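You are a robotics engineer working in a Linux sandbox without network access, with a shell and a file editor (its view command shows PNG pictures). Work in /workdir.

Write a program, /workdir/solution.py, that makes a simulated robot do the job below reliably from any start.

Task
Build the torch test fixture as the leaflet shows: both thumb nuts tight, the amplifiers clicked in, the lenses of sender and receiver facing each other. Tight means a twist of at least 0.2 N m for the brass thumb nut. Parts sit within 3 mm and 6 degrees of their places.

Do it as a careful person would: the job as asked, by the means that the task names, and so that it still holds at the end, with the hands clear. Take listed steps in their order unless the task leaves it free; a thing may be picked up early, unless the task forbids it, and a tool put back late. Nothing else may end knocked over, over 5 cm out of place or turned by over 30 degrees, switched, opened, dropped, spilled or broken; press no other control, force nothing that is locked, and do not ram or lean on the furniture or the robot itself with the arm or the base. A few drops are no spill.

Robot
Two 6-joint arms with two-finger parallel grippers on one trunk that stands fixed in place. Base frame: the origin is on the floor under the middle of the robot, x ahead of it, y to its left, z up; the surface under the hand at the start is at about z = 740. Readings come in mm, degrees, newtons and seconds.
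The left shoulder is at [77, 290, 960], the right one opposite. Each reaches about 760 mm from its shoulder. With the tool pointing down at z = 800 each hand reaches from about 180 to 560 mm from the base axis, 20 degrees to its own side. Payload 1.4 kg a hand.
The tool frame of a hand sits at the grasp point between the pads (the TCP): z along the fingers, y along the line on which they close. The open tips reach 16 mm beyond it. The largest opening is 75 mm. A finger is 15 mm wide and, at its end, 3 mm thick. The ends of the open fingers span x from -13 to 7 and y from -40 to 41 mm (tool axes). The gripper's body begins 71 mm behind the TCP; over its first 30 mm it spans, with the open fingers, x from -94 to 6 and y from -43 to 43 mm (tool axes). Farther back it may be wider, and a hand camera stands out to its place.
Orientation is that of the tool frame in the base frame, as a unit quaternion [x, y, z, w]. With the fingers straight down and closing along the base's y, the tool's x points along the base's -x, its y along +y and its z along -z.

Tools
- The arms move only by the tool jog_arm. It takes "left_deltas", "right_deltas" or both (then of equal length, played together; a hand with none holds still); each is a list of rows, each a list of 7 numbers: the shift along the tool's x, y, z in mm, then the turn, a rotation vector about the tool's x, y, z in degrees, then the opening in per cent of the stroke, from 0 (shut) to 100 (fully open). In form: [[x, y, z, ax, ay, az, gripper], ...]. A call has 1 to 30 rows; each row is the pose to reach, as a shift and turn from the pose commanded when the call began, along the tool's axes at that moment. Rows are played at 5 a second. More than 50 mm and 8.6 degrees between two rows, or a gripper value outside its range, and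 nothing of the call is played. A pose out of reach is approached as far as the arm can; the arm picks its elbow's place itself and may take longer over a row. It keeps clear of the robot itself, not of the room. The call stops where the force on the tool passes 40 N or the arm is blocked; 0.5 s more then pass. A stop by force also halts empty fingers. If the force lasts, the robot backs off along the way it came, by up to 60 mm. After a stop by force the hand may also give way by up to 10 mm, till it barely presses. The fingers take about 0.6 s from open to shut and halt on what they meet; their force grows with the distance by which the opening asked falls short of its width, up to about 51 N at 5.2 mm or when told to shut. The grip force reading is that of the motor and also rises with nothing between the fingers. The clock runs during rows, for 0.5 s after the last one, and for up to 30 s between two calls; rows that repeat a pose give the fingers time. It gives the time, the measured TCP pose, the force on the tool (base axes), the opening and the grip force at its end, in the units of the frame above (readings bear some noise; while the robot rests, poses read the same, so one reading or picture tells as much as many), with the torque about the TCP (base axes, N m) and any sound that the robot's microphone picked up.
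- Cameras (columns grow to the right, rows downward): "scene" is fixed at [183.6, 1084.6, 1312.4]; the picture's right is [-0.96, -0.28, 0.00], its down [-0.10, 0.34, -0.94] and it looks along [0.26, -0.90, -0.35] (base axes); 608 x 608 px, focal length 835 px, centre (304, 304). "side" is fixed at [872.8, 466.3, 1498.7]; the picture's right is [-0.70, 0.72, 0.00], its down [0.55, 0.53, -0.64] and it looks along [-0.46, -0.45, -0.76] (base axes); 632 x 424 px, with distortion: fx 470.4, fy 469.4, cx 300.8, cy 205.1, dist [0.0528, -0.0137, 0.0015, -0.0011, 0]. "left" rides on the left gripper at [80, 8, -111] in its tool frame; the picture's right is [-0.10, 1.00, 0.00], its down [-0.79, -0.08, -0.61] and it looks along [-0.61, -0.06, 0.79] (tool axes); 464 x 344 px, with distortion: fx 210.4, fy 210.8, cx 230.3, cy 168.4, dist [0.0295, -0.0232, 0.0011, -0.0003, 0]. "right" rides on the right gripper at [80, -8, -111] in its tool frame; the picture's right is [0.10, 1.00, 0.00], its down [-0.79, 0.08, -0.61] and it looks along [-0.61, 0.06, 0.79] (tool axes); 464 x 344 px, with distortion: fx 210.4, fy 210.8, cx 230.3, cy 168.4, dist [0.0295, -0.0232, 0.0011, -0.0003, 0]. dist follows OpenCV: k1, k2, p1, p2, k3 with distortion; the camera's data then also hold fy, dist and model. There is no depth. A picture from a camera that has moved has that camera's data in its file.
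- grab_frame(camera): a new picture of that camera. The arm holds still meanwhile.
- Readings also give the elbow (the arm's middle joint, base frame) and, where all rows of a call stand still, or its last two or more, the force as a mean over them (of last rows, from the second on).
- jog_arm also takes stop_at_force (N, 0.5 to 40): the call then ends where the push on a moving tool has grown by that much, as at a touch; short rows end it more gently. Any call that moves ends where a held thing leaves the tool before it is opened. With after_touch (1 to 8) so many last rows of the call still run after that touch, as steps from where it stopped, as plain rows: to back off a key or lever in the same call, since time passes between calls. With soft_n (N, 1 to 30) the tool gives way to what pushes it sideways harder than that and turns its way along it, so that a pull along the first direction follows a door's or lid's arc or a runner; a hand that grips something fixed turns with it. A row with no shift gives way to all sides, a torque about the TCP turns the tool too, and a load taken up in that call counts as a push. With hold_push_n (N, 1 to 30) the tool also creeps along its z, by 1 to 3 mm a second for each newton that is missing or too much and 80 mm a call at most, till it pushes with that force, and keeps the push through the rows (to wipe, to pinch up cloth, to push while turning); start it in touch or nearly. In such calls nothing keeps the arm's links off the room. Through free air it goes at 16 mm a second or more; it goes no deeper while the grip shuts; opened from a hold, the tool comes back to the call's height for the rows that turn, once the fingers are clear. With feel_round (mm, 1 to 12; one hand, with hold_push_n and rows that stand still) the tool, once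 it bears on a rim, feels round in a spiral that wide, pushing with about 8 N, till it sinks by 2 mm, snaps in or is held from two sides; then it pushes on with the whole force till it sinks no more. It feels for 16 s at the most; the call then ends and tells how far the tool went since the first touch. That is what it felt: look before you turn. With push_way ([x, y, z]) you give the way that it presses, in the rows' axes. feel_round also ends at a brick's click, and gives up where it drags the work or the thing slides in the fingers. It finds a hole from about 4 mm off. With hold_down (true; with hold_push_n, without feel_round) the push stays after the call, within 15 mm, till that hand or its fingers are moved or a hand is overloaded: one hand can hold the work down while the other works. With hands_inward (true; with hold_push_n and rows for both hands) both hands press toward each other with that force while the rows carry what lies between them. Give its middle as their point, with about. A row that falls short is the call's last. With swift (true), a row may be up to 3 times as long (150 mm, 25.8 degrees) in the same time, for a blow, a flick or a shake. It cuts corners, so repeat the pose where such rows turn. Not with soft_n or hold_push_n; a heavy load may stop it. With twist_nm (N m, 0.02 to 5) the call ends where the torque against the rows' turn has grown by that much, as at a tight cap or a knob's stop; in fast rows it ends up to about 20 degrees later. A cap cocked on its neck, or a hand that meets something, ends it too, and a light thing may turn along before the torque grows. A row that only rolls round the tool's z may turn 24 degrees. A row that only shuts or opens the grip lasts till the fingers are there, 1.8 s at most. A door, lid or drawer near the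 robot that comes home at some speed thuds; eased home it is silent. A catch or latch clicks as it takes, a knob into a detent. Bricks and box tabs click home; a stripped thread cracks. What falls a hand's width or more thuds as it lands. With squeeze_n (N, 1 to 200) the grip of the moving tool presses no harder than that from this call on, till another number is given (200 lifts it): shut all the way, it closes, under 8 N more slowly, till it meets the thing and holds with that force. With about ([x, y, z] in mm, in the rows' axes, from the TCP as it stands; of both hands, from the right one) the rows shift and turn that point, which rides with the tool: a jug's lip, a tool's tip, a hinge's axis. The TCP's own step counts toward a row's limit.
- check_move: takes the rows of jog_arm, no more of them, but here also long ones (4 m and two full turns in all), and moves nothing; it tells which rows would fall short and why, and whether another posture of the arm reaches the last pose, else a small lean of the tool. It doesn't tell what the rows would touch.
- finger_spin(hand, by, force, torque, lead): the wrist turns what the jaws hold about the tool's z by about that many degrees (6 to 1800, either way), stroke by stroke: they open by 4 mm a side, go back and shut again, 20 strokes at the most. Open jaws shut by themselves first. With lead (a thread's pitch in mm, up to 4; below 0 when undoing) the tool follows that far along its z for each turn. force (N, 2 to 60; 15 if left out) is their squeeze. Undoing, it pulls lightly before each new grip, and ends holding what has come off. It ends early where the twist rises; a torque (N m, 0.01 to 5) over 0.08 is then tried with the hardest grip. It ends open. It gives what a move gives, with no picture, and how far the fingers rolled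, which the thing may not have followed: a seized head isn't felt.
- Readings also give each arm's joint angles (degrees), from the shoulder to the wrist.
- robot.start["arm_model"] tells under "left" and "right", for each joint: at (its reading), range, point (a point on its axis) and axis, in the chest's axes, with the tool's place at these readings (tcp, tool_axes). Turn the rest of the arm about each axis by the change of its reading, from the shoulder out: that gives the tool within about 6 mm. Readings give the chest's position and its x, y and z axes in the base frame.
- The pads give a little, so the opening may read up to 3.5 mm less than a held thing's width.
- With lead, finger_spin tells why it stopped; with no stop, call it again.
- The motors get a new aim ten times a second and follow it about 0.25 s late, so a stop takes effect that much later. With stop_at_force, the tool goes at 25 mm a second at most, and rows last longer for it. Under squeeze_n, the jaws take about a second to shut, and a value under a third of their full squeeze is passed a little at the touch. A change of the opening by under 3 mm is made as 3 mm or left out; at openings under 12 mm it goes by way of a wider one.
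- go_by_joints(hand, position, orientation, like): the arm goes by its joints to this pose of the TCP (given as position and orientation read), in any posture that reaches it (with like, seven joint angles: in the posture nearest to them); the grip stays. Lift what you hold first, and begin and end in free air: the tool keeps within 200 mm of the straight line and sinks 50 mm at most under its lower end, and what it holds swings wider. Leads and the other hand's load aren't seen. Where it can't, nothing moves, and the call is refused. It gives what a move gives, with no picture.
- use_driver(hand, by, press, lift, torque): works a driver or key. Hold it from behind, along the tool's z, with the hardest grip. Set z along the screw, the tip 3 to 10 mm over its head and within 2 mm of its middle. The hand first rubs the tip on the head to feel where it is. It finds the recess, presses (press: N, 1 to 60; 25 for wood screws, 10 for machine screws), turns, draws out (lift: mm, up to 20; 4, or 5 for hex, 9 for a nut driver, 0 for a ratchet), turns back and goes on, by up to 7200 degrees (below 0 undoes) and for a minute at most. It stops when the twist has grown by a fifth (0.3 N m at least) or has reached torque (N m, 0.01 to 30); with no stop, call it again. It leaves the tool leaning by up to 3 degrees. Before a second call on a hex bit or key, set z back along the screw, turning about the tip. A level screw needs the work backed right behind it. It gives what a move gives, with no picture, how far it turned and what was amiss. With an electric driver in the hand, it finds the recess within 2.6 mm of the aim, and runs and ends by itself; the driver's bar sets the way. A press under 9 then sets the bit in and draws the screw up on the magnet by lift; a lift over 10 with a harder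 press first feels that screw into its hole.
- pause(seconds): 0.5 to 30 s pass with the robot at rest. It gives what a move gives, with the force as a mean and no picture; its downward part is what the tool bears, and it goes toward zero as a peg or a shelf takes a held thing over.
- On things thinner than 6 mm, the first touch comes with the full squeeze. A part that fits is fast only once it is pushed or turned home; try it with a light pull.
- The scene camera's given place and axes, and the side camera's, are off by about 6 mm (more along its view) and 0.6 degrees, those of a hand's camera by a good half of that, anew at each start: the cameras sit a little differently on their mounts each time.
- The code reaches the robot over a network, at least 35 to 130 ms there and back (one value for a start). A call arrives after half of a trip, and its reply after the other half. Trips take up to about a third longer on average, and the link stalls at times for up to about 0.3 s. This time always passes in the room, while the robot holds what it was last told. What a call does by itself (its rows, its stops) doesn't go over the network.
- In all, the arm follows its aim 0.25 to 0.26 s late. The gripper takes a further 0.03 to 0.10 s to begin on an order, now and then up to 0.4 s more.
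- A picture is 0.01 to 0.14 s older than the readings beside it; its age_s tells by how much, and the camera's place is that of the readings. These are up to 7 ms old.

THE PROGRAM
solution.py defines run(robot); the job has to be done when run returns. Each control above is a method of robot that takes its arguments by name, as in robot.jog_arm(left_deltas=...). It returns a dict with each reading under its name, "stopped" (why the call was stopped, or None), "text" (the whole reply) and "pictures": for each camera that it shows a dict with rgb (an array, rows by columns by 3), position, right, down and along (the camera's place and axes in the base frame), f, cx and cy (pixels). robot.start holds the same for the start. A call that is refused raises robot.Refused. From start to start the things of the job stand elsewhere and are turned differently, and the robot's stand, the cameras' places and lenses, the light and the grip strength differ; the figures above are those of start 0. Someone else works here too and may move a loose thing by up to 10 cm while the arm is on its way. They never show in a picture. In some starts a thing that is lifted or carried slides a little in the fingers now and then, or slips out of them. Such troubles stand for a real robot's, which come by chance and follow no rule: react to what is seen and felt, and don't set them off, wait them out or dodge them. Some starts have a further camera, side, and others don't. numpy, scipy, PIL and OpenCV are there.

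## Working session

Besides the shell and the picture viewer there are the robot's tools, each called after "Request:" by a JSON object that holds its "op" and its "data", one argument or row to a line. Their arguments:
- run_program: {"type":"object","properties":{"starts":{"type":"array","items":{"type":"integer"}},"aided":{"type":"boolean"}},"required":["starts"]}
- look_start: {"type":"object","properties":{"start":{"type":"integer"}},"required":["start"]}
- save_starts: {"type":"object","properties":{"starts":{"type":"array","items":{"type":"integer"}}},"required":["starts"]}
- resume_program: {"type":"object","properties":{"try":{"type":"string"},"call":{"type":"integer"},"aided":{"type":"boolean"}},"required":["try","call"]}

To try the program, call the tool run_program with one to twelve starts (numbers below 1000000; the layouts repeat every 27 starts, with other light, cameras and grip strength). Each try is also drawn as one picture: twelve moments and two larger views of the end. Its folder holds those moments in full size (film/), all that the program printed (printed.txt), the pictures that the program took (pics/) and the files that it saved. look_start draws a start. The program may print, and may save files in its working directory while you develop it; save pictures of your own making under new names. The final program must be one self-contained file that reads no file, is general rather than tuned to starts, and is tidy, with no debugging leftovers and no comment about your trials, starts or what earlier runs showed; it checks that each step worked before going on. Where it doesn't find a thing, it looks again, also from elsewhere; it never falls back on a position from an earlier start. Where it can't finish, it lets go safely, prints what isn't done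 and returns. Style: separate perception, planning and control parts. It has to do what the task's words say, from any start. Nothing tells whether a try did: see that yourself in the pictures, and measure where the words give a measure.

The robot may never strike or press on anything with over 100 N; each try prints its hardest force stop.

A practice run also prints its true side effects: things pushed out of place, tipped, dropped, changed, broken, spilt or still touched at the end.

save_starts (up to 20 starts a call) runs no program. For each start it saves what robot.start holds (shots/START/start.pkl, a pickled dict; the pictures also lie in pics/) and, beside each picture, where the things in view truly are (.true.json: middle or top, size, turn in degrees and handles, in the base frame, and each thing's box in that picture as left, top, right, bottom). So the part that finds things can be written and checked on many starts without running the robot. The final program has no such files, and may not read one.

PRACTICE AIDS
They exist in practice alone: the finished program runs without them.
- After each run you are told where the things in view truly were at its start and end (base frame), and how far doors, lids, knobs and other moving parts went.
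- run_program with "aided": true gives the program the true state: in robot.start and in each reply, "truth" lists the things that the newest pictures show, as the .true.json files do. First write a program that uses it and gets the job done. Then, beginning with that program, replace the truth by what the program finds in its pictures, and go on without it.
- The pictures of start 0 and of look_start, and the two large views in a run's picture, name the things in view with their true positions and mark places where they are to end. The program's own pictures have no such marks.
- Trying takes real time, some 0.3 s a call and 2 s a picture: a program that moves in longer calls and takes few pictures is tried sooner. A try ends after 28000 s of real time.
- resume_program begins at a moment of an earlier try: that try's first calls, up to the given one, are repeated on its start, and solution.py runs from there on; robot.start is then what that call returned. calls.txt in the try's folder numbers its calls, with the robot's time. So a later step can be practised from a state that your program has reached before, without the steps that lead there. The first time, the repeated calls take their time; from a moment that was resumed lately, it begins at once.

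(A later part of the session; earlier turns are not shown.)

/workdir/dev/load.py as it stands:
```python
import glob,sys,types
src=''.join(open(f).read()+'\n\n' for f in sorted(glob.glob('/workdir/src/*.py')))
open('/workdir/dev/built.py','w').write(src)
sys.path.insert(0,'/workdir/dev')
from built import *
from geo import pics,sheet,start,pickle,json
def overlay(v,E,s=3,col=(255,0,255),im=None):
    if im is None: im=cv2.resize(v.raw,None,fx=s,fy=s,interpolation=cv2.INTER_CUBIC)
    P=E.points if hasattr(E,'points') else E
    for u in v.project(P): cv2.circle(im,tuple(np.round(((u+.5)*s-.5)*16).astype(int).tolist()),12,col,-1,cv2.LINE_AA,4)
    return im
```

```bash
cd /workdir && cat src/h_control.py src/b_things.py
```

```text
# ----------------------------------------------------------------------------
# Control: moving a soft arm with sticky joints
# ----------------------------------------------------------------------------
ROW_TIME, JOINT_LAG = 0.2, np.array([0.04, 0.04, 0.04, 0.25, 0.25, 0.25])
DROOP = np.array([0, 0.15, 0.25, 0, 0, 0])
SHAKE = np.array([1.9, 1.9, -1.7, -1.7, 1.45, 1.45, -1.25, -1.25, 1.1, 1.1, 0])
FULL_OPENING, FULL_SQUEEZE = 75.0, 200


class Trouble(Exception):
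    """A step did not work out; the message says how."""


class Stopped(Trouble):
    """A move was cut short or refused by the robot."""


class Arm:
    """One arm: its readings, its motors' aim, and what its gripper holds."""

    def __init__(self, robot, hand):
        self.robot, self.hand, self.partner = robot, hand, None
        self.q, self.heading = read_joints(hand, robot.start), np.zeros(6)
        self.aim, self.grip, self.heard = None, FULL_OPENING, ""
        self.held, self.in_hand, self.load, self.sag = None, None, 0.0, np.zeros(6)
        self.mishaps = []
        mount = inverse(shifted(tool_at(self.q), foot(hand))) @ View(robot.start["pictures"][hand]).given
        self.calibration = Calibration(pose(foot(hand)), mount)
        self.read(robot.start)

    @property
    def tool(self):
        return self.calibration.tool(self.q, self.heading)

    def wariness(self, postures):
        """A cost for postures near those in which something has gone wrong."""
        return sum(1.5 * np.exp(-np.sum((postures - q) ** 2, -1) / 18 ** 2) for q in self.mishaps)

    def read(self, reply):
        q = read_joints(self.hand, reply)
        self.heading = np.where(np.abs(q - self.q) > 0.25, np.sign(q - self.q), self.heading)
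        self.q, self.opening, self.moment = q, reply[self.hand + "_opening"], np.array(reply[self.hand + "_moment"])
        self.angles, self.heard = reply[self.hand + "_joint angles"], self.heard + str(reply.get("heard") or "")
        if self.held:
            self.held.pose = self.tool @ self.in_hand

    def send(self, control, **arguments):
        """Calls one of the robot's controls. After a stop, the aims of both arms are unknown."""
        try:
            reply = getattr(self.robot, control)(**arguments)
        except self.robot.Refused as refusal:
            raise Stopped(f"refused: {refusal}") from None
        self.read(reply)
        self.partner.read(reply)
        if reply["stopped"] or "out of reach" in reply["text"]:
            self.aim = self.partner.aim = None
            raise Stopped(reply["stopped"] or "a move fell short")

    def take_aim(self, rise=0.0):
        """Sets the motors' aim to a known posture, where the arm stands or a little above."""
        for shift in (12 * EZ, 12 * EZ + 6 * EX, 15 * EX):
            if body_room(self.hand, self.q[None], self.opening)[0] < BODY_ROOM:
                self.jog(pose([shift @ tool_at(self.q)[:3, :3]] * 2), np.full(2, self.grip))
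        q = np.clip(joints_for(shifted(tool_at(self.q), rise * EZ)), JOINT_LOW + 1, JOINT_HIGH - 1)
        tool = shifted(tool_at(q), foot(self.hand))
        self.send("go_by_joints", hand=self.hand, position=tool[:3, 3].tolist(), like=self.angles,
                  orientation=Rotation.from_matrix(tool[:3, :3]).as_quat().tolist())
        self.aim = q

    def jog(self, moves, grips, **options):
        rows = np.c_[moves[:, :3, 3], turn_vector(moves[:, :3, :3]), np.clip(grips / FULL_OPENING, 0, 1) * 100]
        self.grip = grips[-1]
        self.send("jog_arm", **{self.hand + "_deltas": rows.tolist()}, **options)

    def play(self, aims, grips=None, **options):
        """Plays one aim a row, with more rows where a step would be too long."""
        if self.aim is None:
            self.take_aim()
        aims = np.r_[[self.aim], np.clip(aims, JOINT_LOW - 0.5, JOINT_HIGH + 0.5)]
        tools = tool_at(aims)
        steps = twist_between(tools[:-1], tools[1:])
        cuts = 1 + np.maximum(np.linalg.norm(steps[:, :3], axis=1) // 46, np.linalg.norm(steps[:, 3:], axis=1) // 8.2)
        grips = np.repeat(np.broadcast_to(self.grip if grips is None else grips, len(steps)), cuts.astype(int))
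        aims = np.concatenate([np.linspace(a, b, int(n) + 1)[1:] for a, b, n in zip(aims, aims[1:], cuts)])
        for chunk in np.array_split(np.arange(len(aims)), (len(aims) + 29) // 30):
            self.jog(inverse(tool_at(self.aim)) @ tool_at(aims[chunk]), grips[chunk], **options)
            self.aim = aims[chunk[-1]]

    def set_grip(self, opening, squeeze=FULL_SQUEEZE):
        self.jog(np.array([pose(), pose()]), np.array([opening, opening], float), squeeze_n=squeeze)

    def bearing(self, q, force, point):
        """What to add to the aim at a posture for a point of the tool to press down with a force."""
        slopes = self.calibration.jacobian(q, apply(self.calibration.tool(q, 0), point))
        return -force * np.degrees(slopes[2]) / 1000 / STIFFNESS

    def support(self, q):
        """What to add to the aim at a posture for the arm to stay there with its load."""
        return self.sag - DROOP + (self.bearing(q, -self.load, self.in_hand[:3, 3]) if self.load else 0)

    def follow(self, way, grips=None, extra=0.0, **options):
        """Leads the joints along a way, one posture a row, far enough ahead to overcome their friction and lag.

        The lead is cut short where it would point into the robot's own stand."""
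        steps = np.diff(np.r_[[self.q], way], axis=0)
        plain = way + np.array([self.support(q) for q in way]) + extra
        friction = np.clip(steps / 0.01, -1, 1) * drag(way)
        leads = np.r_[friction + steps * JOINT_LAG / ROW_TIME, friction[-1:], np.zeros((1, 6))]
        choices = np.r_[plain, plain[-1:], plain[-1:]] + np.multiply.outer([1, 0.5, 0.25, 0], leads)
        room = np.array([body_room(self.hand, aims, max(self.opening, *grips or [0])) for aims in choices])
        aims = choices[np.argmax(np.minimum(room, BODY_ROOM), 0), np.arange(len(leads))]
        self.play(aims, None if grips is None else np.where(np.arange(len(aims)) < len(way) / 2, *grips), **options)

    def glide(self, corners, speed=32.0, grip=None):
        """Moves through corner postures, changing the grip half way; speed is in mm a row."""
        corners = np.r_[[self.q], corners]
        ways = [eased(a, b, speed) for a, b in zip(corners, corners[1:]) if np.abs(b - a).max() > 0.01]
        self.mishaps.append(corners[-1])
        self.follow(np.concatenate(ways or [corners[-1:]]), None if grip is None else (self.grip, grip))
        if np.abs(self.q - corners[-1]).max() > 3.5:
            self.settle()
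        if np.abs(self.q - corners[-1]).max() > 3.5:
            self.aim = None
            self.follow(eased(self.q, corners[-1], 6))
        if np.abs(self.q - corners[-1]).max() > 5:
            self.aim = None
            raise Stopped("the arm did not arrive")
        self.mishaps.pop()

    def settle(self):
        """Waits until the joints have stopped creeping."""
        for _ in range(4):
            q = self.q
            self.send("pause", seconds=0.5)
            if np.abs(self.q - q).max() < 0.15:
                break

    def posture_for(self, target, point=np.zeros(3), free=ALL_JOINTS, weights=(1, 1, 1, 1, 1, 1), start=None):
        """The posture that brings the tool, above all a point of it, nearest to a target by some of the joints."""
        q, weights = np.clip(self.q if start is None else start, JOINT_LOW, JOINT_HIGH), np.array(weights, float)
        for _ in range(8):
            heading = np.where(np.abs(q - self.q) > 0.25, np.sign(q - self.q), self.heading)
            now = self.calibration.tool(q, heading) @ pose(point)
            slopes = self.calibration.jacobian(q, now[:3, 3]) * weights[:, None] * free
            step = np.linalg.solve(slopes.T @ slopes + 1e-4 * np.eye(6),
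                                   slopes.T @ (twist_between(now, target @ pose(point)) * weights))
            q = q + step / max(1, np.abs(step).max() / 12)
            free, q = free & (q >= JOINT_LOW) & (q <= JOINT_HIGH), np.clip(q, JOINT_LOW, JOINT_HIGH)
            if np.abs(step).max() < 0.02:
                break
        return q

    def error(self, target, point=np.zeros(3)):
        return twist_between(self.tool @ pose(point), target @ pose(point))

    def reach(self, target, point=np.zeros(3), speed=8.0):
        """Goes a short way to a target. The elbow, which sticks and slips most, stays put unless it is needed."""
        q = self.posture_for(target, point, LIGHT_JOINTS, (1, 1, 1, 0.2, 0.2, 0.5))
        miss = twist_between(self.calibration.tool(q, self.heading) @ pose(point), target @ pose(point))
        self.glide([q if np.linalg.norm(miss) < 2.2 else self.posture_for(target, point)], speed)

    def rise(self, height, point=np.zeros(3), speed=5.0):
        """Raises or lowers a point of the tool by the shoulder alone."""
        self.glide([self.posture_for(shifted(self.tool, height * EZ), point, SHOULDER, (0, 0, 1, 0, 0, 0))], speed)

    def trim(self, target, point=np.zeros(3), tolerance=0.6, span=0.0, tries=3):
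        """Brings a point of the tool, and a span either side of it, over its target by shaking the wrist into place."""
        for _ in range(tries):
            error = self.error(target, point)
            if np.hypot(np.linalg.norm(error[:2]), span * np.radians(error[5])) < tolerance:
                break
            q = self.posture_for(target, point, WRIST_JOINTS, (1, 1, 0.02, 0.05, 0.05, 0.3 + span / 57))
            self.play(q + self.support(q) + np.outer(SHAKE, drag(q) * WRIST_JOINTS * np.where(q > self.q, 1, -1)))
            short = np.clip(q - self.q, -1, 1) * WRIST_JOINTS
            self.sag += 0.8 * (short - np.clip(short, -0.15, 0.15)) * bool(self.held)

    def line(self, shift, point, step):
        """Postures that carry a point of the tool along a straight line."""
        start, way, length = self.tool, [self.q], np.linalg.norm(shift)
        for share in np.linspace(0, 1, int(length / step) + 2)[1:]:
            way.append(self.posture_for(shifted(start, share * shift), point, LIGHT_JOINTS if length < 15 else ALL_JOINTS,
                                        (1, 1, 1, 0.15, 0.15, 0.3), way[-1]))
        return np.array(way[1:])

    def circle(self, tool, centre, angles):
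        """Postures that swing a tool pose round the upright through a centre."""
        return self.calibration.joints(pose(centre, about(2, angles)) @ shifted(tool, -centre), 0)

    def work_down(self, way, force, point, sway, twirl=0.7):
        """Follows a way while pressing down and circling the wrist, which eases a part into its fit."""
        rows, change = np.arange(len(way)), way[-1] - self.q
        circle = np.c_[np.zeros((len(way), 3)), np.cos(rows * np.pi / 2), np.sin(rows * np.pi / 2),
                       twirl * np.cos(rows * np.pi / 3)] * np.reshape(sway, (-1, 1))
        heading = np.where(SHOULDER, 1, np.sign(change) * (np.abs(change) > 0.3) * ~WRIST_JOINTS)
        aims = (way + self.support(way[-1]) + drag(way) * heading
                + np.outer(np.minimum((rows + 1) / 2, 1) * force, self.bearing(way[-1], 1, point)))
        self.play(np.r_[aims + circle, aims[-1:]])

    def relax(self):
        """Takes all push and lift off what the hand touches."""
        self.play([self.q - DROOP])

    def let_go(self, opening):
        self.held, self.load, self.sag = None, 0.0, np.zeros(6)
        if self.aim is None:
            self.set_grip(opening)
        else:
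            self.play(np.tile(self.q - DROOP, (4, 1)), np.repeat([self.grip, opening], 2))
# ----------------------------------------------------------------------------
# The things of the job, in the fixture's frame: origin under the middle of the base, x away from the robot
# ----------------------------------------------------------------------------
COLOURS = dict(room=(0, 0, 0), table=(190, 190, 165), mat=(105, 105, 110), cradle=(105, 105, 110),
               base=(155, 160, 160), black=(45, 45, 45), plate=(60, 60, 60), hole=(20, 20, 20), steel=(170, 170, 170),
               red=(180, 55, 45), brass=(150, 115, 30), orange=(215, 115, 45), green=(60, 135, 70),
               yellow=(200, 200, 85), blue=(45, 70, 125), white=(215, 215, 210), glass=(165, 170, 180),
               bore=(100, 100, 100), paper=(215, 215, 205), cloth=(0, 0, 0))
MATERIAL = {name: i for i, name in enumerate(COLOURS)}
VIVID = ("red", "brass", "orange", "green", "yellow", "blue")


def expected_step(inner, outer):
    """The colour step at an edge between two materials: weights for a signed step, or one for a step of any sign."""
    step = np.subtract(COLOURS[inner], COLOURS[outer], dtype=float)
    if inner == outer or {inner, outer} & {"cloth"}:
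        return np.zeros(4)
    if inner == "bore":
        return np.array([-0.58, -0.58, -0.58, 0])
    if inner in VIVID or outer in VIVID:
        return np.r_[unit(step - step.mean()) * 1.2, 0]
    if inner == "glass":
        return np.r_[[-1.2, -0.6, 1.8] if outer == "table" else [0.5, 0.5, 0.5], 0]
    if {inner, outer} & {"steel", "white"}:
        return np.array([0, 0, 0, 0.58])
    return np.r_[unit(step) * 0.58 * (np.linalg.norm(step) > 20 and outer != "room"), 0]


CONTRAST = np.array([[expected_step(inner, outer) for outer in COLOURS] for inner in COLOURS])
TABLE_TOP, MAT_TOP, BASE_TOP = 740.0, 748.0, 762.0
SOCKETS = ((-32.8, -100.3), (33.3, -100.3))
SLOTS = ((-41.8, 15.0), (-41.8, 85.0))
SHORT_STUDS, LONG_STUDS = ((-1.0, -35.0), (33.0, 115.0)), ((-1.0, 115.0), (33.0, -35.0))
SOCKET_TOP, SLOT_TOP, SHORT_STUD_TOP, LONG_STUD_TOP = 776.1, 768.0, 793.0, 805.0
TABLE = box(150, 105, 800, 1590, 700, TABLE_TOP, "table")
WALL = box(0, -740, 1600, 100, 700, 1600, "room")
CLOTHS = union([box(x, y, length, width, TABLE_TOP, top, "cloth") for x, y, length, width, top in (
    (230, 465, 300, 240, 752), (240, 480, 260, 220, 786), (-75, 465, 220, 250, 750), (-85, 485, 170, 230, 810),
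    (-15, -475, 110, 250, 746), (-15, -505, 350, 210, 760), (-15, -520, 350, 190, 815))])
ROBOT_STAND = union([box(65, 0, 200, 870, 792, 853, "room"), cylinder(0, 0, 90, 853, 1600, "room")]
                    + [cylinder(60, y, 116, 853, 1030, "room") for y in (-300, 300)])  # in the base frame
LEAFLET_WIDTH, LEAFLET_HEIGHT, LEAFLET_LEAN = 420.0, 300.0, 31.0
MAT = box(-60, 0, 279.8, 579.8, TABLE_TOP, MAT_TOP, "mat")
CRADLES = union([box(39, y, 25, 25, MAT_TOP, 755, "cradle") for y in (-253, -199)]
                + [box(-150, y, 74, 10, MAT_TOP, 760, "cradle") for y in (-55, 55)])
BASE = union(
    [box(0, 0, 111.9, 269.9, MAT_TOP, BASE_TOP - 0.1, "cradle"), box(0, 0, 112, 270, BASE_TOP - 0.1, BASE_TOP, "base")]
    + [frame(x, y, 19, 19, 4, BASE_TOP, SOCKET_TOP, "black") for x, y in SOCKETS]
    + [frame(x, y, 15, 41, 3, BASE_TOP, SLOT_TOP, "black") for x, y in SLOTS])
STUDS = union([cylinder(x, y, 6, BASE_TOP, SHORT_STUD_TOP, "steel") for x, y in SHORT_STUDS]
              + [cylinder(x, y, 6, BASE_TOP, LONG_STUD_TOP, "steel") for x, y in LONG_STUDS])
PLATE_ON_CRADLES = pose((-150, 0, 764))

PAD_CENTRE = np.array([-1.0, 0.0, 7.0])
PAD_DEPTHS, LAST_RESORT = {2.0: 0.0, 7.0: 0.04, 10.0: 0.12, 12.5: 0.3}, 1.0


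def pinches(axes, width, centres, penalty=0.0, angles=range(0, 360, 5), depths=PAD_DEPTHS):
    """Rows of (tool pose, width, penalty) for closing along an axis of a part, with the fingers from all sides."""
    rows = []
    for axis, (centre, off_centre), angle, depth in itertools.product(axes, centres.items(), angles, depths):
        down = -EZ if abs(axis[2]) < 0.5 else EX
        rotation = np.c_[np.cross(axis, down), axis, down] @ about(1, angle)
        rows.append((pose(centre - rotation @ (-1, 0, depth), rotation), width, penalty + off_centre + depths[depth]))
    return rows


def heights(*levels):
    """Points on a part's axis to pinch at, the first being the best."""
    return {(0, 0, z): 0.06 * i for i, z in enumerate(levels)}


def turns(count, end_for_end=False):
    """The poses that leave a part looking the same."""
    spun = pose(rotation=about(2, np.arange(count) * 360 / count))
    return np.concatenate([spun, spun @ pose(rotation=about(1, 180))]) if end_for_end else spun


class Kind:
    """A sort of part, about its middle and with z up as built in.

    Symmetries are the turns that change nothing, look-alikes those that change little, downs the ways it can rest."""

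    def __init__(self, name, colour, weight, shape, symmetries, look_alikes, downs, grasps):
        self.name, self.colour, self.weight, self.shape = name, colour, weight, shape
        self.symmetries, self.is_round = symmetries, len(symmetries) >= 24
        self.look_alikes = look_alikes[np.trace(look_alikes, axis1=1, axis2=2) < 3.9]
        self.rests = [swing(np.array(down, float), -EZ) for down in downs]
        self.grasps, self.widths, self.penalties = map(np.array, zip(*grasps))
        self.bottom, self.skin = shape.lowest(), shape.skin()
        self.radius = np.linalg.norm(self.skin, axis=1).max()
        self.patch = shape.centre[shape.material == MATERIAL[colour]][0]

    def offset(self, a, b):
        """The shift from one pose to another, and the turn in degrees that symmetry leaves between them."""
        if self.is_round:
            angle = angle_between(a[:3, 2], (b @ self.symmetries)[:, :3, 2])
        else:
            angle = np.linalg.norm(twist_between(a, b @ self.symmetries)[:, 3:], axis=1)
        return b[:3, 3] - a[:3, 3], angle.min()


def sensor(name, colour):
    lens, on_lens = solid(True, (15.3, 0, 6.3), (5, 5, 3), "black", about(1, 90)), (0.93, 0, -0.36)
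    shape = box(0, 0, 24.6, 24.6, -13, 13, colour) + lens + box(0, 0, 19, 19, -13.02, -12, "bore")
    return Kind(name, colour, 0.15, shape, turns(1), pose(rotation=Rotation.create_group("O").as_matrix()),
                (-EZ, EZ, -EX, EY, -EY, on_lens), pinches((EY, -EY), 24.6, heights(2))
                + pinches((EZ, -EZ), 26, heights(0), 0.2) + pinches((EX, -EX), 30.6, {(3, 0, 6): 0}, 0.4))


def end_to_end(length):
    """Pinches along a round or square part's axis, which serve to fetch it out of a tight corner."""
    return pinches((EZ, -EZ), length, heights(0), LAST_RESORT, range(0, 90, 5))


BUFFER = Kind("buffer", "red", 0.05, cylinder(0, 0, 16, -10, 10, "red") + cylinder(0, 0, 7, -10.02, 10.02, "hole"),
              turns(24, True), turns(1), (-EZ, EX), pinches([EY], 16, heights(2, 5, -1)) + end_to_end(20))
PLATE = Kind("nest plate", "plate", 1.3, union(
    [box(0, 0, 56, 176, -4, 4, "plate"), cylinder(0, 28, 34.6, 3, 4.02, "hole"), cylinder(0, -28, 28.6, 3, 4.02, "hole")]
    + [cylinder(x, y, 7.1, 3, 4.02, "hole") for x in (-17, 17) for y in (-75, 75)]), turns(1), turns(2), [-EZ],
    pinches((EX, -EX), 56, {(0, y, 0): abs(y) / 100 for y in (0, 15, -15, 30, -30)}, 0, range(-45, 46, 5),
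            {4.0: 0, 8.0: 0.05})
    + pinches((EY, -EY), 24.4, {(0, -1.5, 0): 0}, LAST_RESORT, range(-40, 41, 5), {9.0: 0}))
NUT = Kind("brass thumb nut", "brass", 0.55, cylinder(0, 0, 26, -3, 9, "brass") + cylinder(0, 0, 16, -9, -3, "brass")
           + cylinder(0, 0, 6, -9.02, 9.02, "hole"), turns(24), turns(1, True), (-EZ, EZ, EX),
           pinches([EY], 26, heights(3.5, 0.5)) + end_to_end(18))
AMPLIFIER = Kind("fibre amplifier", "yellow", 0.2, box(0, 0, 14, 40, -13.5, 13.5, "yellow"), turns(2), turns(1, True),
                 (-EZ, EZ, EX), pinches([EY], 40, heights(4, 0)) + pinches([EX], 14, heights(5), 0.1)
                 + pinches((EZ, -EZ), 27, heights(0), LAST_RESORT))
NEST = Kind("head nest", "blue", 0.3, cylinder(0, 0, 50, -3, 14, "blue") + cylinder(0, 0, 27.5, -14, -3, "blue"),
            turns(24), turns(1, True), (-EZ, EZ, EX), pinches([EY], 50, heights(6)))
HOLDER = Kind("barrel holder", "white", 0.5, cylinder(0, 0, 42, -24, 36, "white")
              + cylinder(0, 0, 33.4, -36, -24, "white") + cylinder(0, 0, 34, -19, 36.02, "bore"),
              turns(24), turns(1, True), (-EZ, EZ, EX), pinches([EY], 42, heights(8, 22, -6))
              + pinches([EY], 42, heights(-16, 30), LAST_RESORT) + pinches([EY], 33.4, heights(-32), LAST_RESORT))
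GAUGE = Kind("setting gauge", "green", 1.8, cylinder(0, 0, 32.8, -46, 24, "steel") + cylinder(0, 0, 22.4, 24, 46, "green"),
             turns(24), turns(1), (-EZ, EX),
             pinches([EY], 22.4, heights(37), 0.1, range(-65, 66, 5), {7.0: 0, 10.0: 0.1})
             + pinches([EY], 32.8, heights(-5, 12)))
POST = Kind("acrylic post", "glass", 0.25, box(0, 0, 17.8, 17.8, -33, 33, "glass"), turns(4, True), turns(1), (-EZ, EX),
            pinches([EY], 17.8, heights(10, 22, 0)) + end_to_end(66))
SENDER, RECEIVER = sensor("beam sender", "orange"), sensor("beam receiver", "green")
STOCK = {PLATE: 1, NEST: 1, SENDER: 1, RECEIVER: 1, AMPLIFIER: 2, NUT: 2, BUFFER: 4, GAUGE: 1, HOLDER: 1, POST: 2}


@dataclass(eq=False)
class Seat:
    """A place of the leaflet: travel is the way from first touch to home, host the seat of the part it rests in."""
    kind: Kind
    centre: tuple
    travel: float
    host: object = None
    yaw: float = 0.0
    steepest: float = 60.0

    @property
    def pose(self):
        return pose(self.centre, about(2, self.yaw))


def leaflet_steps():
    buffers = [Seat(BUFFER, (x, y, 772), top - BASE_TOP) for top, studs in
               ((SHORT_STUD_TOP, SHORT_STUDS), (LONG_STUD_TOP, LONG_STUDS)) for x, y in studs]
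    plate = Seat(PLATE, (16, 40, 786), 23)
    holder = Seat(HOLDER, (16, 68, 814), 12, plate)
    posts = [Seat(POST, (x, y, 795), 14) for x, y in SOCKETS]
    return (buffers + [plate] + [Seat(NUT, (x, y, 799), 15) for x, y in LONG_STUDS]
            + [Seat(AMPLIFIER, (x, y, 775.5), 6, steepest=38) for x, y in SLOTS]
            + [Seat(NEST, (16, 12, 792.5), 11.5, plate), holder, Seat(GAUGE, (16, 68, 841), 55, holder)] + posts[::-1]
            + [Seat(RECEIVER, (*SOCKETS[1], 828), 13, posts[1], 180), Seat(SENDER, (*SOCKETS[0], 828), 13, posts[0])])
```

```bash
cd /workdir && cat dev/log1.py && cat dev/lg.sh && cat dev/cs.py && cat dev/lk.py && cat dev/bel.py
```

```text
import pickle,time,traceback
np.set_printoptions(precision=1,suppress=True,linewidth=250)
LOG=open('log.txt','w',buffering=1)
MAXTROUBLE,MAXT,SEATS,SKIP_AFTER,CASES=8,3000,None,None,True
class G: w0=time.time(); inrobot=0; inpic=0; npic=0; troubles=0; t=0; calls=0; truth=[]; F=None; job=None; pics=0; keep=[]
def fmt(a):
    if isinstance(a,(float,np.floating)): return f'{a:.2f}'.rstrip('0').rstrip('.')
    if isinstance(a,np.ndarray): return '['+' '.join(f'{x:.1f}' if abs(x)<99 else f'{x:.0f}' for x in a.ravel())+']'
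    if isinstance(a,(list,tuple)): return '('+' '.join(map(fmt,a))+')'
    return str(a)
def log(*a): print(*map(fmt,a),file=LOG)
def clocks(): return f'| wall {time.time()-G.w0:.0f} cpu {time.process_time():.0f} rob {G.inrobot:.0f} pic {G.inpic:.0f}/{G.npic}'
def nm(k): return k.name.split()[-1][:4]
def tr(kind,place):
    T=[t for t in G.truth if t['name']==kind.name]
    if not T or G.F is None or place is None: return ''
    c=apply(place,(3*('beam' in kind.name),0,0)); t=min(T,key=lambda t:np.linalg.norm(np.array(t['centre'])-G.F-c))
    return 'TRUE'+fmt(np.array(t['centre'])-G.F-c)+f" t{t['tilt']}/{angle_between(place[:3,2],EZ):.0f} y{t['yaw']:.0f}"
class Spy:
    def __init__(s,r):
        s.r=r; s.start=r.start; s.Refused=r.Refused; G.truth=r.start.get('truth') or []
        pl=[t for t in G.truth if t['name']=='nest plate']
        if pl and G.F is None: G.F=np.array([pl[0]['centre'][0]+150,pl[0]['centre'][1],0])
    def __getattr__(s,n):
        def f(**k):
            G.calls+=1; w=time.time(); r=getattr(s.r,n)(**k); w=time.time()-w; G.inrobot+=w*(n!='grab_frame'); G.inpic+=w*(n=='grab_frame'); G.npic+=n=='grab_frame'; G.t=r.get('time_s',G.t); G.last=r
            if r.get('truth'): G.truth=r['truth']+[t for t in G.truth if t['name'] not in {u['name'] for u in r['truth']}]
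            if r.get('heard'): log('   heard',r['heard'],G.t)
            if 'out of reach' in r.get('text',''): log('   SHORT',[l for l in r['text'].split('\n') if 'out of reach' in l][0][:200],G.t)
            if r.get('stopped'): log('   STOP',r['stopped'][:150],G.t,'call',G.calls)
            return r
        return f
def wrap(cls,name,after=None,before=None):
    holder=cls if isinstance(cls,dict) else cls.__dict__; raw=holder[name]; static=isinstance(raw,staticmethod); f=raw.__func__ if static else raw
    def g(*a,**k):
        pre=before(*a,**k) if before else None
        r=f(*a,**k)
        if after:
            try: after(r,pre,*a,**k)
            except Exception: log('LOGERR',name,traceback.format_exc()[-300:])
        return r
    if isinstance(cls,dict): cls[name]=g
    else: setattr(cls,name,staticmethod(g) if static else g)
def vdump(v): return dict(png=cv2.imencode('.png',v.raw)[1],free=cv2.imencode('.png',v.free)[1],**{k:getattr(v,k) for k in('focal','middle','lens','pose','given','doubt','camera','located','balance','height','width','posture')})
def bdump(B): return dict(base=B.base,obstacles=[[getattr(o,f) for f in Shape.FIELDS] for o in B.obstacles],parts=[(p.kind.name,p.pose,p.lost,bool(p.seat)) for p in B.parts])
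def case(tag,views,**extra):
    G.pics+=1
    if CASES or tag=='survey': pickle.dump(dict(views=[vdump(v) for v in views],bench=bdump(G.job.bench),truth=G.truth,F=G.F,t=G.t,arms=[dict(q=a.q,cal=dict(a.calibration.__dict__,records=[]),opening=a.opening) for a in G.job.arms],**extra),open(f'case_{G.pics:03d}_{tag}.pkl','wb'))
    return G.pics
def stock(r,pre,W):
    for a in W.arms: log(a.hand,'mount',(a.calibration.camera_in_tool-a.calibration.first_mount)[:3,3],'off',a.calibration.values[:6])
    for p in W.bench.parts: log(' ',nm(p.kind),'LOST' if p.lost else (p.position,p.belief,min(p.lead,99),tr(p.kind,p.pose)))
    log('SET UP',G.t,list(W.eyes.fixed),clocks())
wrap(Workplace,'set_up',stock)
wrap(Eyes,'calibrate',lambda r,pre,E,arm,V:log('calibrate',arm.hand,r,''.join(str(int(v.located)) for v in V),G.t))
wrap(globals(),'find_leaflet',lambda r,pre,V:log('leaflet',r.centre[0],'case',case('survey',V)))
wrap(Workplace,'find',lambda r,pre,W,p,*a:log(' FIND',nm(p.kind),r,p.position if r else '',G.t),lambda W,p,*a:log(' find..',nm(p.kind)))
def sighted(r,pre,E,p,V):
    n=case('sight_'+nm(p.kind),V,index=E.bench.parts.index(p),result=r and r.fit.pose)
    if r is None: return log('  sight none')
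    s,a=p.kind.offset(p.pose,r.fit.pose); log(f'  sight#{n}',nm(p.kind),''.join(v.camera[0].upper() if v.located else v.camera[0] for v in V),'b',r.belief,'sh',r.fit.share,'lead',round(min(r.lead,99)),'moved',s,round(a),tr(p.kind,r.fit.pose))
wrap(Eyes,'sight',sighted)
def held(r,pre,E,arm,V):
    n=case('held_'+nm(arm.held.kind),V,index=E.bench.parts.index(arm.held),in_hand=arm.in_hand,mount=arm.calibration.camera_in_tool,result=r)
    log(f'  held#{n}',int(V[0].located),'unseen' if r is None else twist_between(arm.in_hand,r),tr(arm.held.kind,arm.tool@(arm.in_hand if r is None else r)))
wrap(Eyes,'sight_held',held)
wrap(Bench,'move_base',lambda r,pre,B,b:log('  BASE',twist_between(pose(),b)))
wrap(Job,'work_on',None,lambda J,s:log('==',nm(s.kind),np.array(s.centre[:2]),'t',round(G.t),'call',G.calls,clocks()))
wrap(Job,'move_aside',None,lambda J,p:log(' ASIDE',nm(p.kind),p.position))
wrap(Job,'inspect',None,lambda J:log('== inspect t',round(G.t)))
wrap(Job,'recover',None,lambda J:log(' recover',G.t))
wrap(Hands,'hover_over',lambda r,pre,H,p,s:log(' pick',r.arm.hand,p.position,'cost',r.cost,'tilt',round(tilt_of(r.tool)),'w',r.width,'skew'*bool(r.skew),r.skew or ''))
wrap(Hands,'close_in',lambda r,pre,arm,tool:log('  at grasp',arm.error(tool,PAD_CENTRE)[:3]@tool[:3,:3],arm.error(tool)[3:],'n',G.calls-pre),lambda *a:G.calls)
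wrap(Hands,'pick',lambda r,pre,*a:log('  holding',r.opening,G.last.get(r.hand+'_finger_force')))
wrap(Hands,'carry',lambda r,pre,H,arm,home,h:log(' carried',r,'to',home[:3,3],'tilt',round(tilt_of(arm.tool)),'over',arm.held.position[2]-home[2,3]-h))
def trimmed(r,pre,arm,target,point=np.zeros(3),**k): G.trim=(arm.error(target,point),G.calls-pre)
wrap(Arm,'trim',trimmed,lambda *a,**k:G.calls)
wrap(Hands,'peck',lambda r,pre,arm,entry,mouth:log('  peck',int(r),'trim',G.trim[0][[0,1,5]],G.trim[1],'down',G.down,'end',arm.error(entry,mouth),'sag',arm.sag[3:]))
wrap(Arm,'work_down',None,lambda arm,way,f,pt,*a:setattr(G,'down',apply(arm.tool,pt)[2]))
wrap(Hands,'sink',lambda r,pre,arm,seat,entry,mouth:log('  sink',int(r),arm.error(entry,mouth),'of',seat.travel,'n',G.calls-pre),lambda *a:G.calls)
wrap(Hands,'check_seat',lambda r,pre,H,p,s,V:log(' SEATED',nm(p.kind),*p.kind.offset(H.bench.goal(s),p.pose),tr(p.kind,s.pose)))
wrap(globals(),'plan_stroke',lambda r,pre,*a:log(' strokes',r and (r[0].hand,r[2],'tilt',round(tilt_of(r[1])))))
def let_go(arm,opening): G.end=(arm.moment.copy(),arm.opening,arm.tool,(arm.aim-arm.q) if arm.aim is not None else None)
wrap(Arm,'let_go',None,let_go)
wrap(Hands,'stroke',lambda r,pre,H,arm,nut,sweep,last:log('  stroke',round(r[0]),int(r[1]),'e0',getattr(G,'e0',None),'mz',round(G.end[0][2],2),'op',G.end[1],'z',nut.position[2],round(G.t)))
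wrap(Hands,'swing_back',lambda r,pre,arm,tool,c,a:setattr(G,'e0',(arm.error(tool,PAD_CENTRE)[:3]@tool[:3,:3],G.calls-pre)),lambda *a:G.calls)
_glide=Arm.glide
def glide(arm,corners,*a,**k):
    q0=arm.q
    try: _glide(arm,corners,*a,**k)
    except Stopped as e:
        log('   glide',str(e)[:30],arm.hand,'from',q0,'to',np.array(corners[-1]),'at',arm.q,traceback.extract_stack()[-2].name,traceback.extract_stack()[-3].name); raise
Arm.glide=glide
_wd=Arm.work_down
def wd(arm,way,force,point,*a,**k):
    _wd(arm,way,force,point,*a,**k)
    if force>8.5:
        t=None
        if G.truth:
            G.spy.grab_frame(camera=arm.hand); t=tr(arm.held.kind,arm.held.pose)
        log('   press',force,'z',apply(arm.tool,point)[2],'F',np.array(G.last[arm.hand+'_contact_force']) if arm.hand+'_contact_force' in G.last else '',t)
Arm.work_down=wd
_choose=Job.work_on
def work_on(J,seat):
    G.tries=getattr(G,'tries',{}); G.tries[seat]=G.tries.get(seat,0)+1
    if SKIP_AFTER and G.tries[seat]>SKIP_AFTER:
        log('SKIPPING',nm(seat.kind)); gone=[seat]
        for s in J.seats:
            if s.host in gone: gone.append(s)
        for arm in J.arms:
            if arm.held: J.hands.put_aside(arm)
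        J.seats[:]=[s for s in J.seats if s not in gone]; return
    _choose(J,seat)
Job.work_on=work_on
_run=run; _init=Job.__init__
def init(s,r):
    _init(s,r); G.job=s; G.spy=r
    if SEATS is not None: s.seats=[s.seats[i] for i in SEATS]
Job.__init__=init
_print=print
def print(*a,**k):
    _print(*a,**k)
    if k: return
    log('!!',*a,round(G.t))
    G.troubles+=str(a[0]).startswith('Trying')
    if G.troubles>=MAXTROUBLE or G.t>MAXT: raise KeyError('dev cap')
def run(robot):
    t=time.process_time()
    try: _run(Spy(robot))
    except Exception as e: log(traceback.format_exc()[-900:] if 'dev cap' not in str(e) else 'CAP'); _print('CRASH' if 'dev cap' not in str(e) else 'CAP')
    log('END',G.t,'calls',G.calls,clocks())
#!/bin/bash
sed 's/np.True_/1/g; s/np.False_/0/g; s/np.float64//g; s/array//g; s/  */ /g; s/\[ /[/g; s/ \]/]/g; s/ {}//; s/999999*[0-9]//g; s/000000*[0-9]//g' "$@"
"""load saved cases"""
from load import *
import glob,re
KINDS={k.name:k for k in STOCK}
def mkview(d):
    v=View.__new__(View); d=dict(d); v.raw=cv2.imdecode(d.pop('png'),-1); fr=cv2.imdecode(d.pop('free'),-1); v.__dict__.update(d); v.free=fr; v.set_balance(v.balance); return v
def load_case(path):
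    c=pickle.load(open(path,'rb')); c['views']=[mkview(d) for d in c['views']]; B=Bench(); b=c['bench']; B.base=b['base']; B.obstacles=[Shape(*o) for o in b['obstacles']]
    seats=leaflet_steps(); B.parts=[Part(KINDS[x[0]]) for x in b['parts']]
    for p,(n,po,lost,seat) in zip(B.parts,b['parts']):
        p.pose,p.lost=po,lost
        if seat: p.seat=min((s for s in seats if s.kind is p.kind),key=lambda s:np.linalg.norm(np.array(s.centre)-p.position))
    c['bench']=B; c['part']=B.parts[c['index']] if 'index' in c else None; return c
def cpath(run,n): return glob.glob(f'/workdir/runs/{run}/case_{n:03d}_*.pkl')[0]
def true_of(c,kind,place):
    T=[t for t in c['truth'] if t['name']==kind.name]
    if not T: return None
    p=apply(place,(3*('beam' in kind.name),0,0)); t=min(T,key=lambda t:np.linalg.norm(np.array(t['centre'])-c['F']-p)); return np.array(t['centre'])-c['F']-p,t
def crop(v,shape,others,s=5,half=45,extra=None):
    E=visible_edges(v,shape,others); im=overlay(v,E,s)
    if extra is not None: im=overlay(v,visible_edges(v,extra,others),s,(0,255,255),im)
    u=v.project(shape.centre.mean(0)); x0,y0=np.clip(u-half,0,[v.width-2*half,v.height-2*half]).astype(int)
    return im[y0*s:(y0+2*half)*s,x0*s:(x0+2*half)*s]
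def save(ims,name,cols=4):
    ims=ims+[ims[0]*0]*(-len(ims)%cols); cv2.imwrite('/workdir/v/'+name,np.concatenate([np.concatenate(ims[i:i+cols],1) for i in range(0,len(ims),cols)])[...,::-1])
np.set_printoptions(precision=1,suppress=True,linewidth=200)
def arms_of(c):
    A=[]
    for h,d in zip(HANDS,c['arms']):
        a=Arm.__new__(Arm); a.hand=h; a.q=d['q']; a.heading=np.zeros(6); a.opening=d['opening']; a.held=None; a.in_hand=None; a.load=0; a.sag=np.zeros(6); a.grip=a.opening; a.mishaps=[]
        a.calibration=Calibration.__new__(Calibration); a.calibration.__dict__.update(d['cal']); A.append(a)
    A[0].partner,A[1].partner=A[::-1]; return A
def place_of(c):
    W=Workplace.__new__(Workplace); W.bench=c['bench']; W.arms=arms_of(c); W.keep_out=[]; return W
from cs import *
import sys
def show(run,n,half=60,s=2,maxv=3):
    c=load_case(cpath(run,n)); p=c['part']; P=c['result'] if c['result'] is not None else p.pose; others=c['bench'].shape(p); ims=[]
    V=sharpest(c['views'],P[:3,3],maxv); F=Finder(V,others,p.kind)
    for v in V:
        u=v.project(P[:3,3]); x0,y0=np.clip(u-half,0,[v.width-2*half,v.height-2*half]).astype(int)
        cut=lambda im:cv2.resize(im[y0:y0+2*half,x0:x0+2*half],None,fx=s,fy=s,interpolation=cv2.INTER_CUBIC)
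        ims.append(cut(v.raw)); m=[F.maps[v,k] for k in F.materials]; L=np.stack([m[-1],m[0],m[-1]],-1); im=cut(np.uint8(127+127*L))
        for q in visible_edges(v,p.kind.shape.at(P),others).points: cv2.circle(im,tuple(((v.project(q)-(x0,y0))*s).astype(int).tolist()),0,(255,0,0),-1)
        ims.append(im)
    print(run,n,[(v.camera,round(float(F.colour_score([v],P[None])[0]),2)) for v in V],F.colour_score(V,P[None]))
    return ims+[ims[0]*0]*(2*maxv-len(ims))
if __name__=='__main__':
    ims=[]
    for a in sys.argv[1:]:
        r,ns=a.split(':')
        for n in ns.split(','): ims+=show(glob.glob('/workdir/runs/*_start'+r)[-1].split('/')[-1],int(n),70,1.5 if 0 else 2)
    save(ims,'t7.png',6)
from sv import *
import sys
nm=lambda k:k.name.split()[-1][:4]
def work(l):
    c=survey(l); B=Bench(); B.obstacles=c['bench'].obstacles; R=[]
    for p,(n,P,lost,b) in zip(B.parts,pickle.load(open(f'det_{l}.pkl','rb'))):
        if p.kind in(PLATE,NEST,SENDER,AMPLIFIER,NUT,BUFFER) and not lost: p.pose,p.lost=P,False
    for k in (GAUGE,HOLDER,RECEIVER,POST):
        F=Finder(c['views'],B.shape(),k); T=[np.array(t['centre'])-c['F'] for t in c['truth'] if t['name']==k.name]
        for i,pt in enumerate(F.proposals(BENCH_AREA,6 if k in (HOLDER,POST) else 3)):
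            s=F.examine(pt)
            if s: R.append((l,nm(k),i,min(np.linalg.norm(s.fit.pose[:3,3]-t) for t in T),F.colour_score(s.views,s.fit.pose[None])[0],s.fit.share,s.fit.merit,s.fit.pose[:3,3].round()))
    return R
if __name__=='__main__':
    import multiprocessing as mp
    pickle.dump(sum(mp.Pool(2).map(work,range(27),1),[]),open('bel.pkl','wb'))
```

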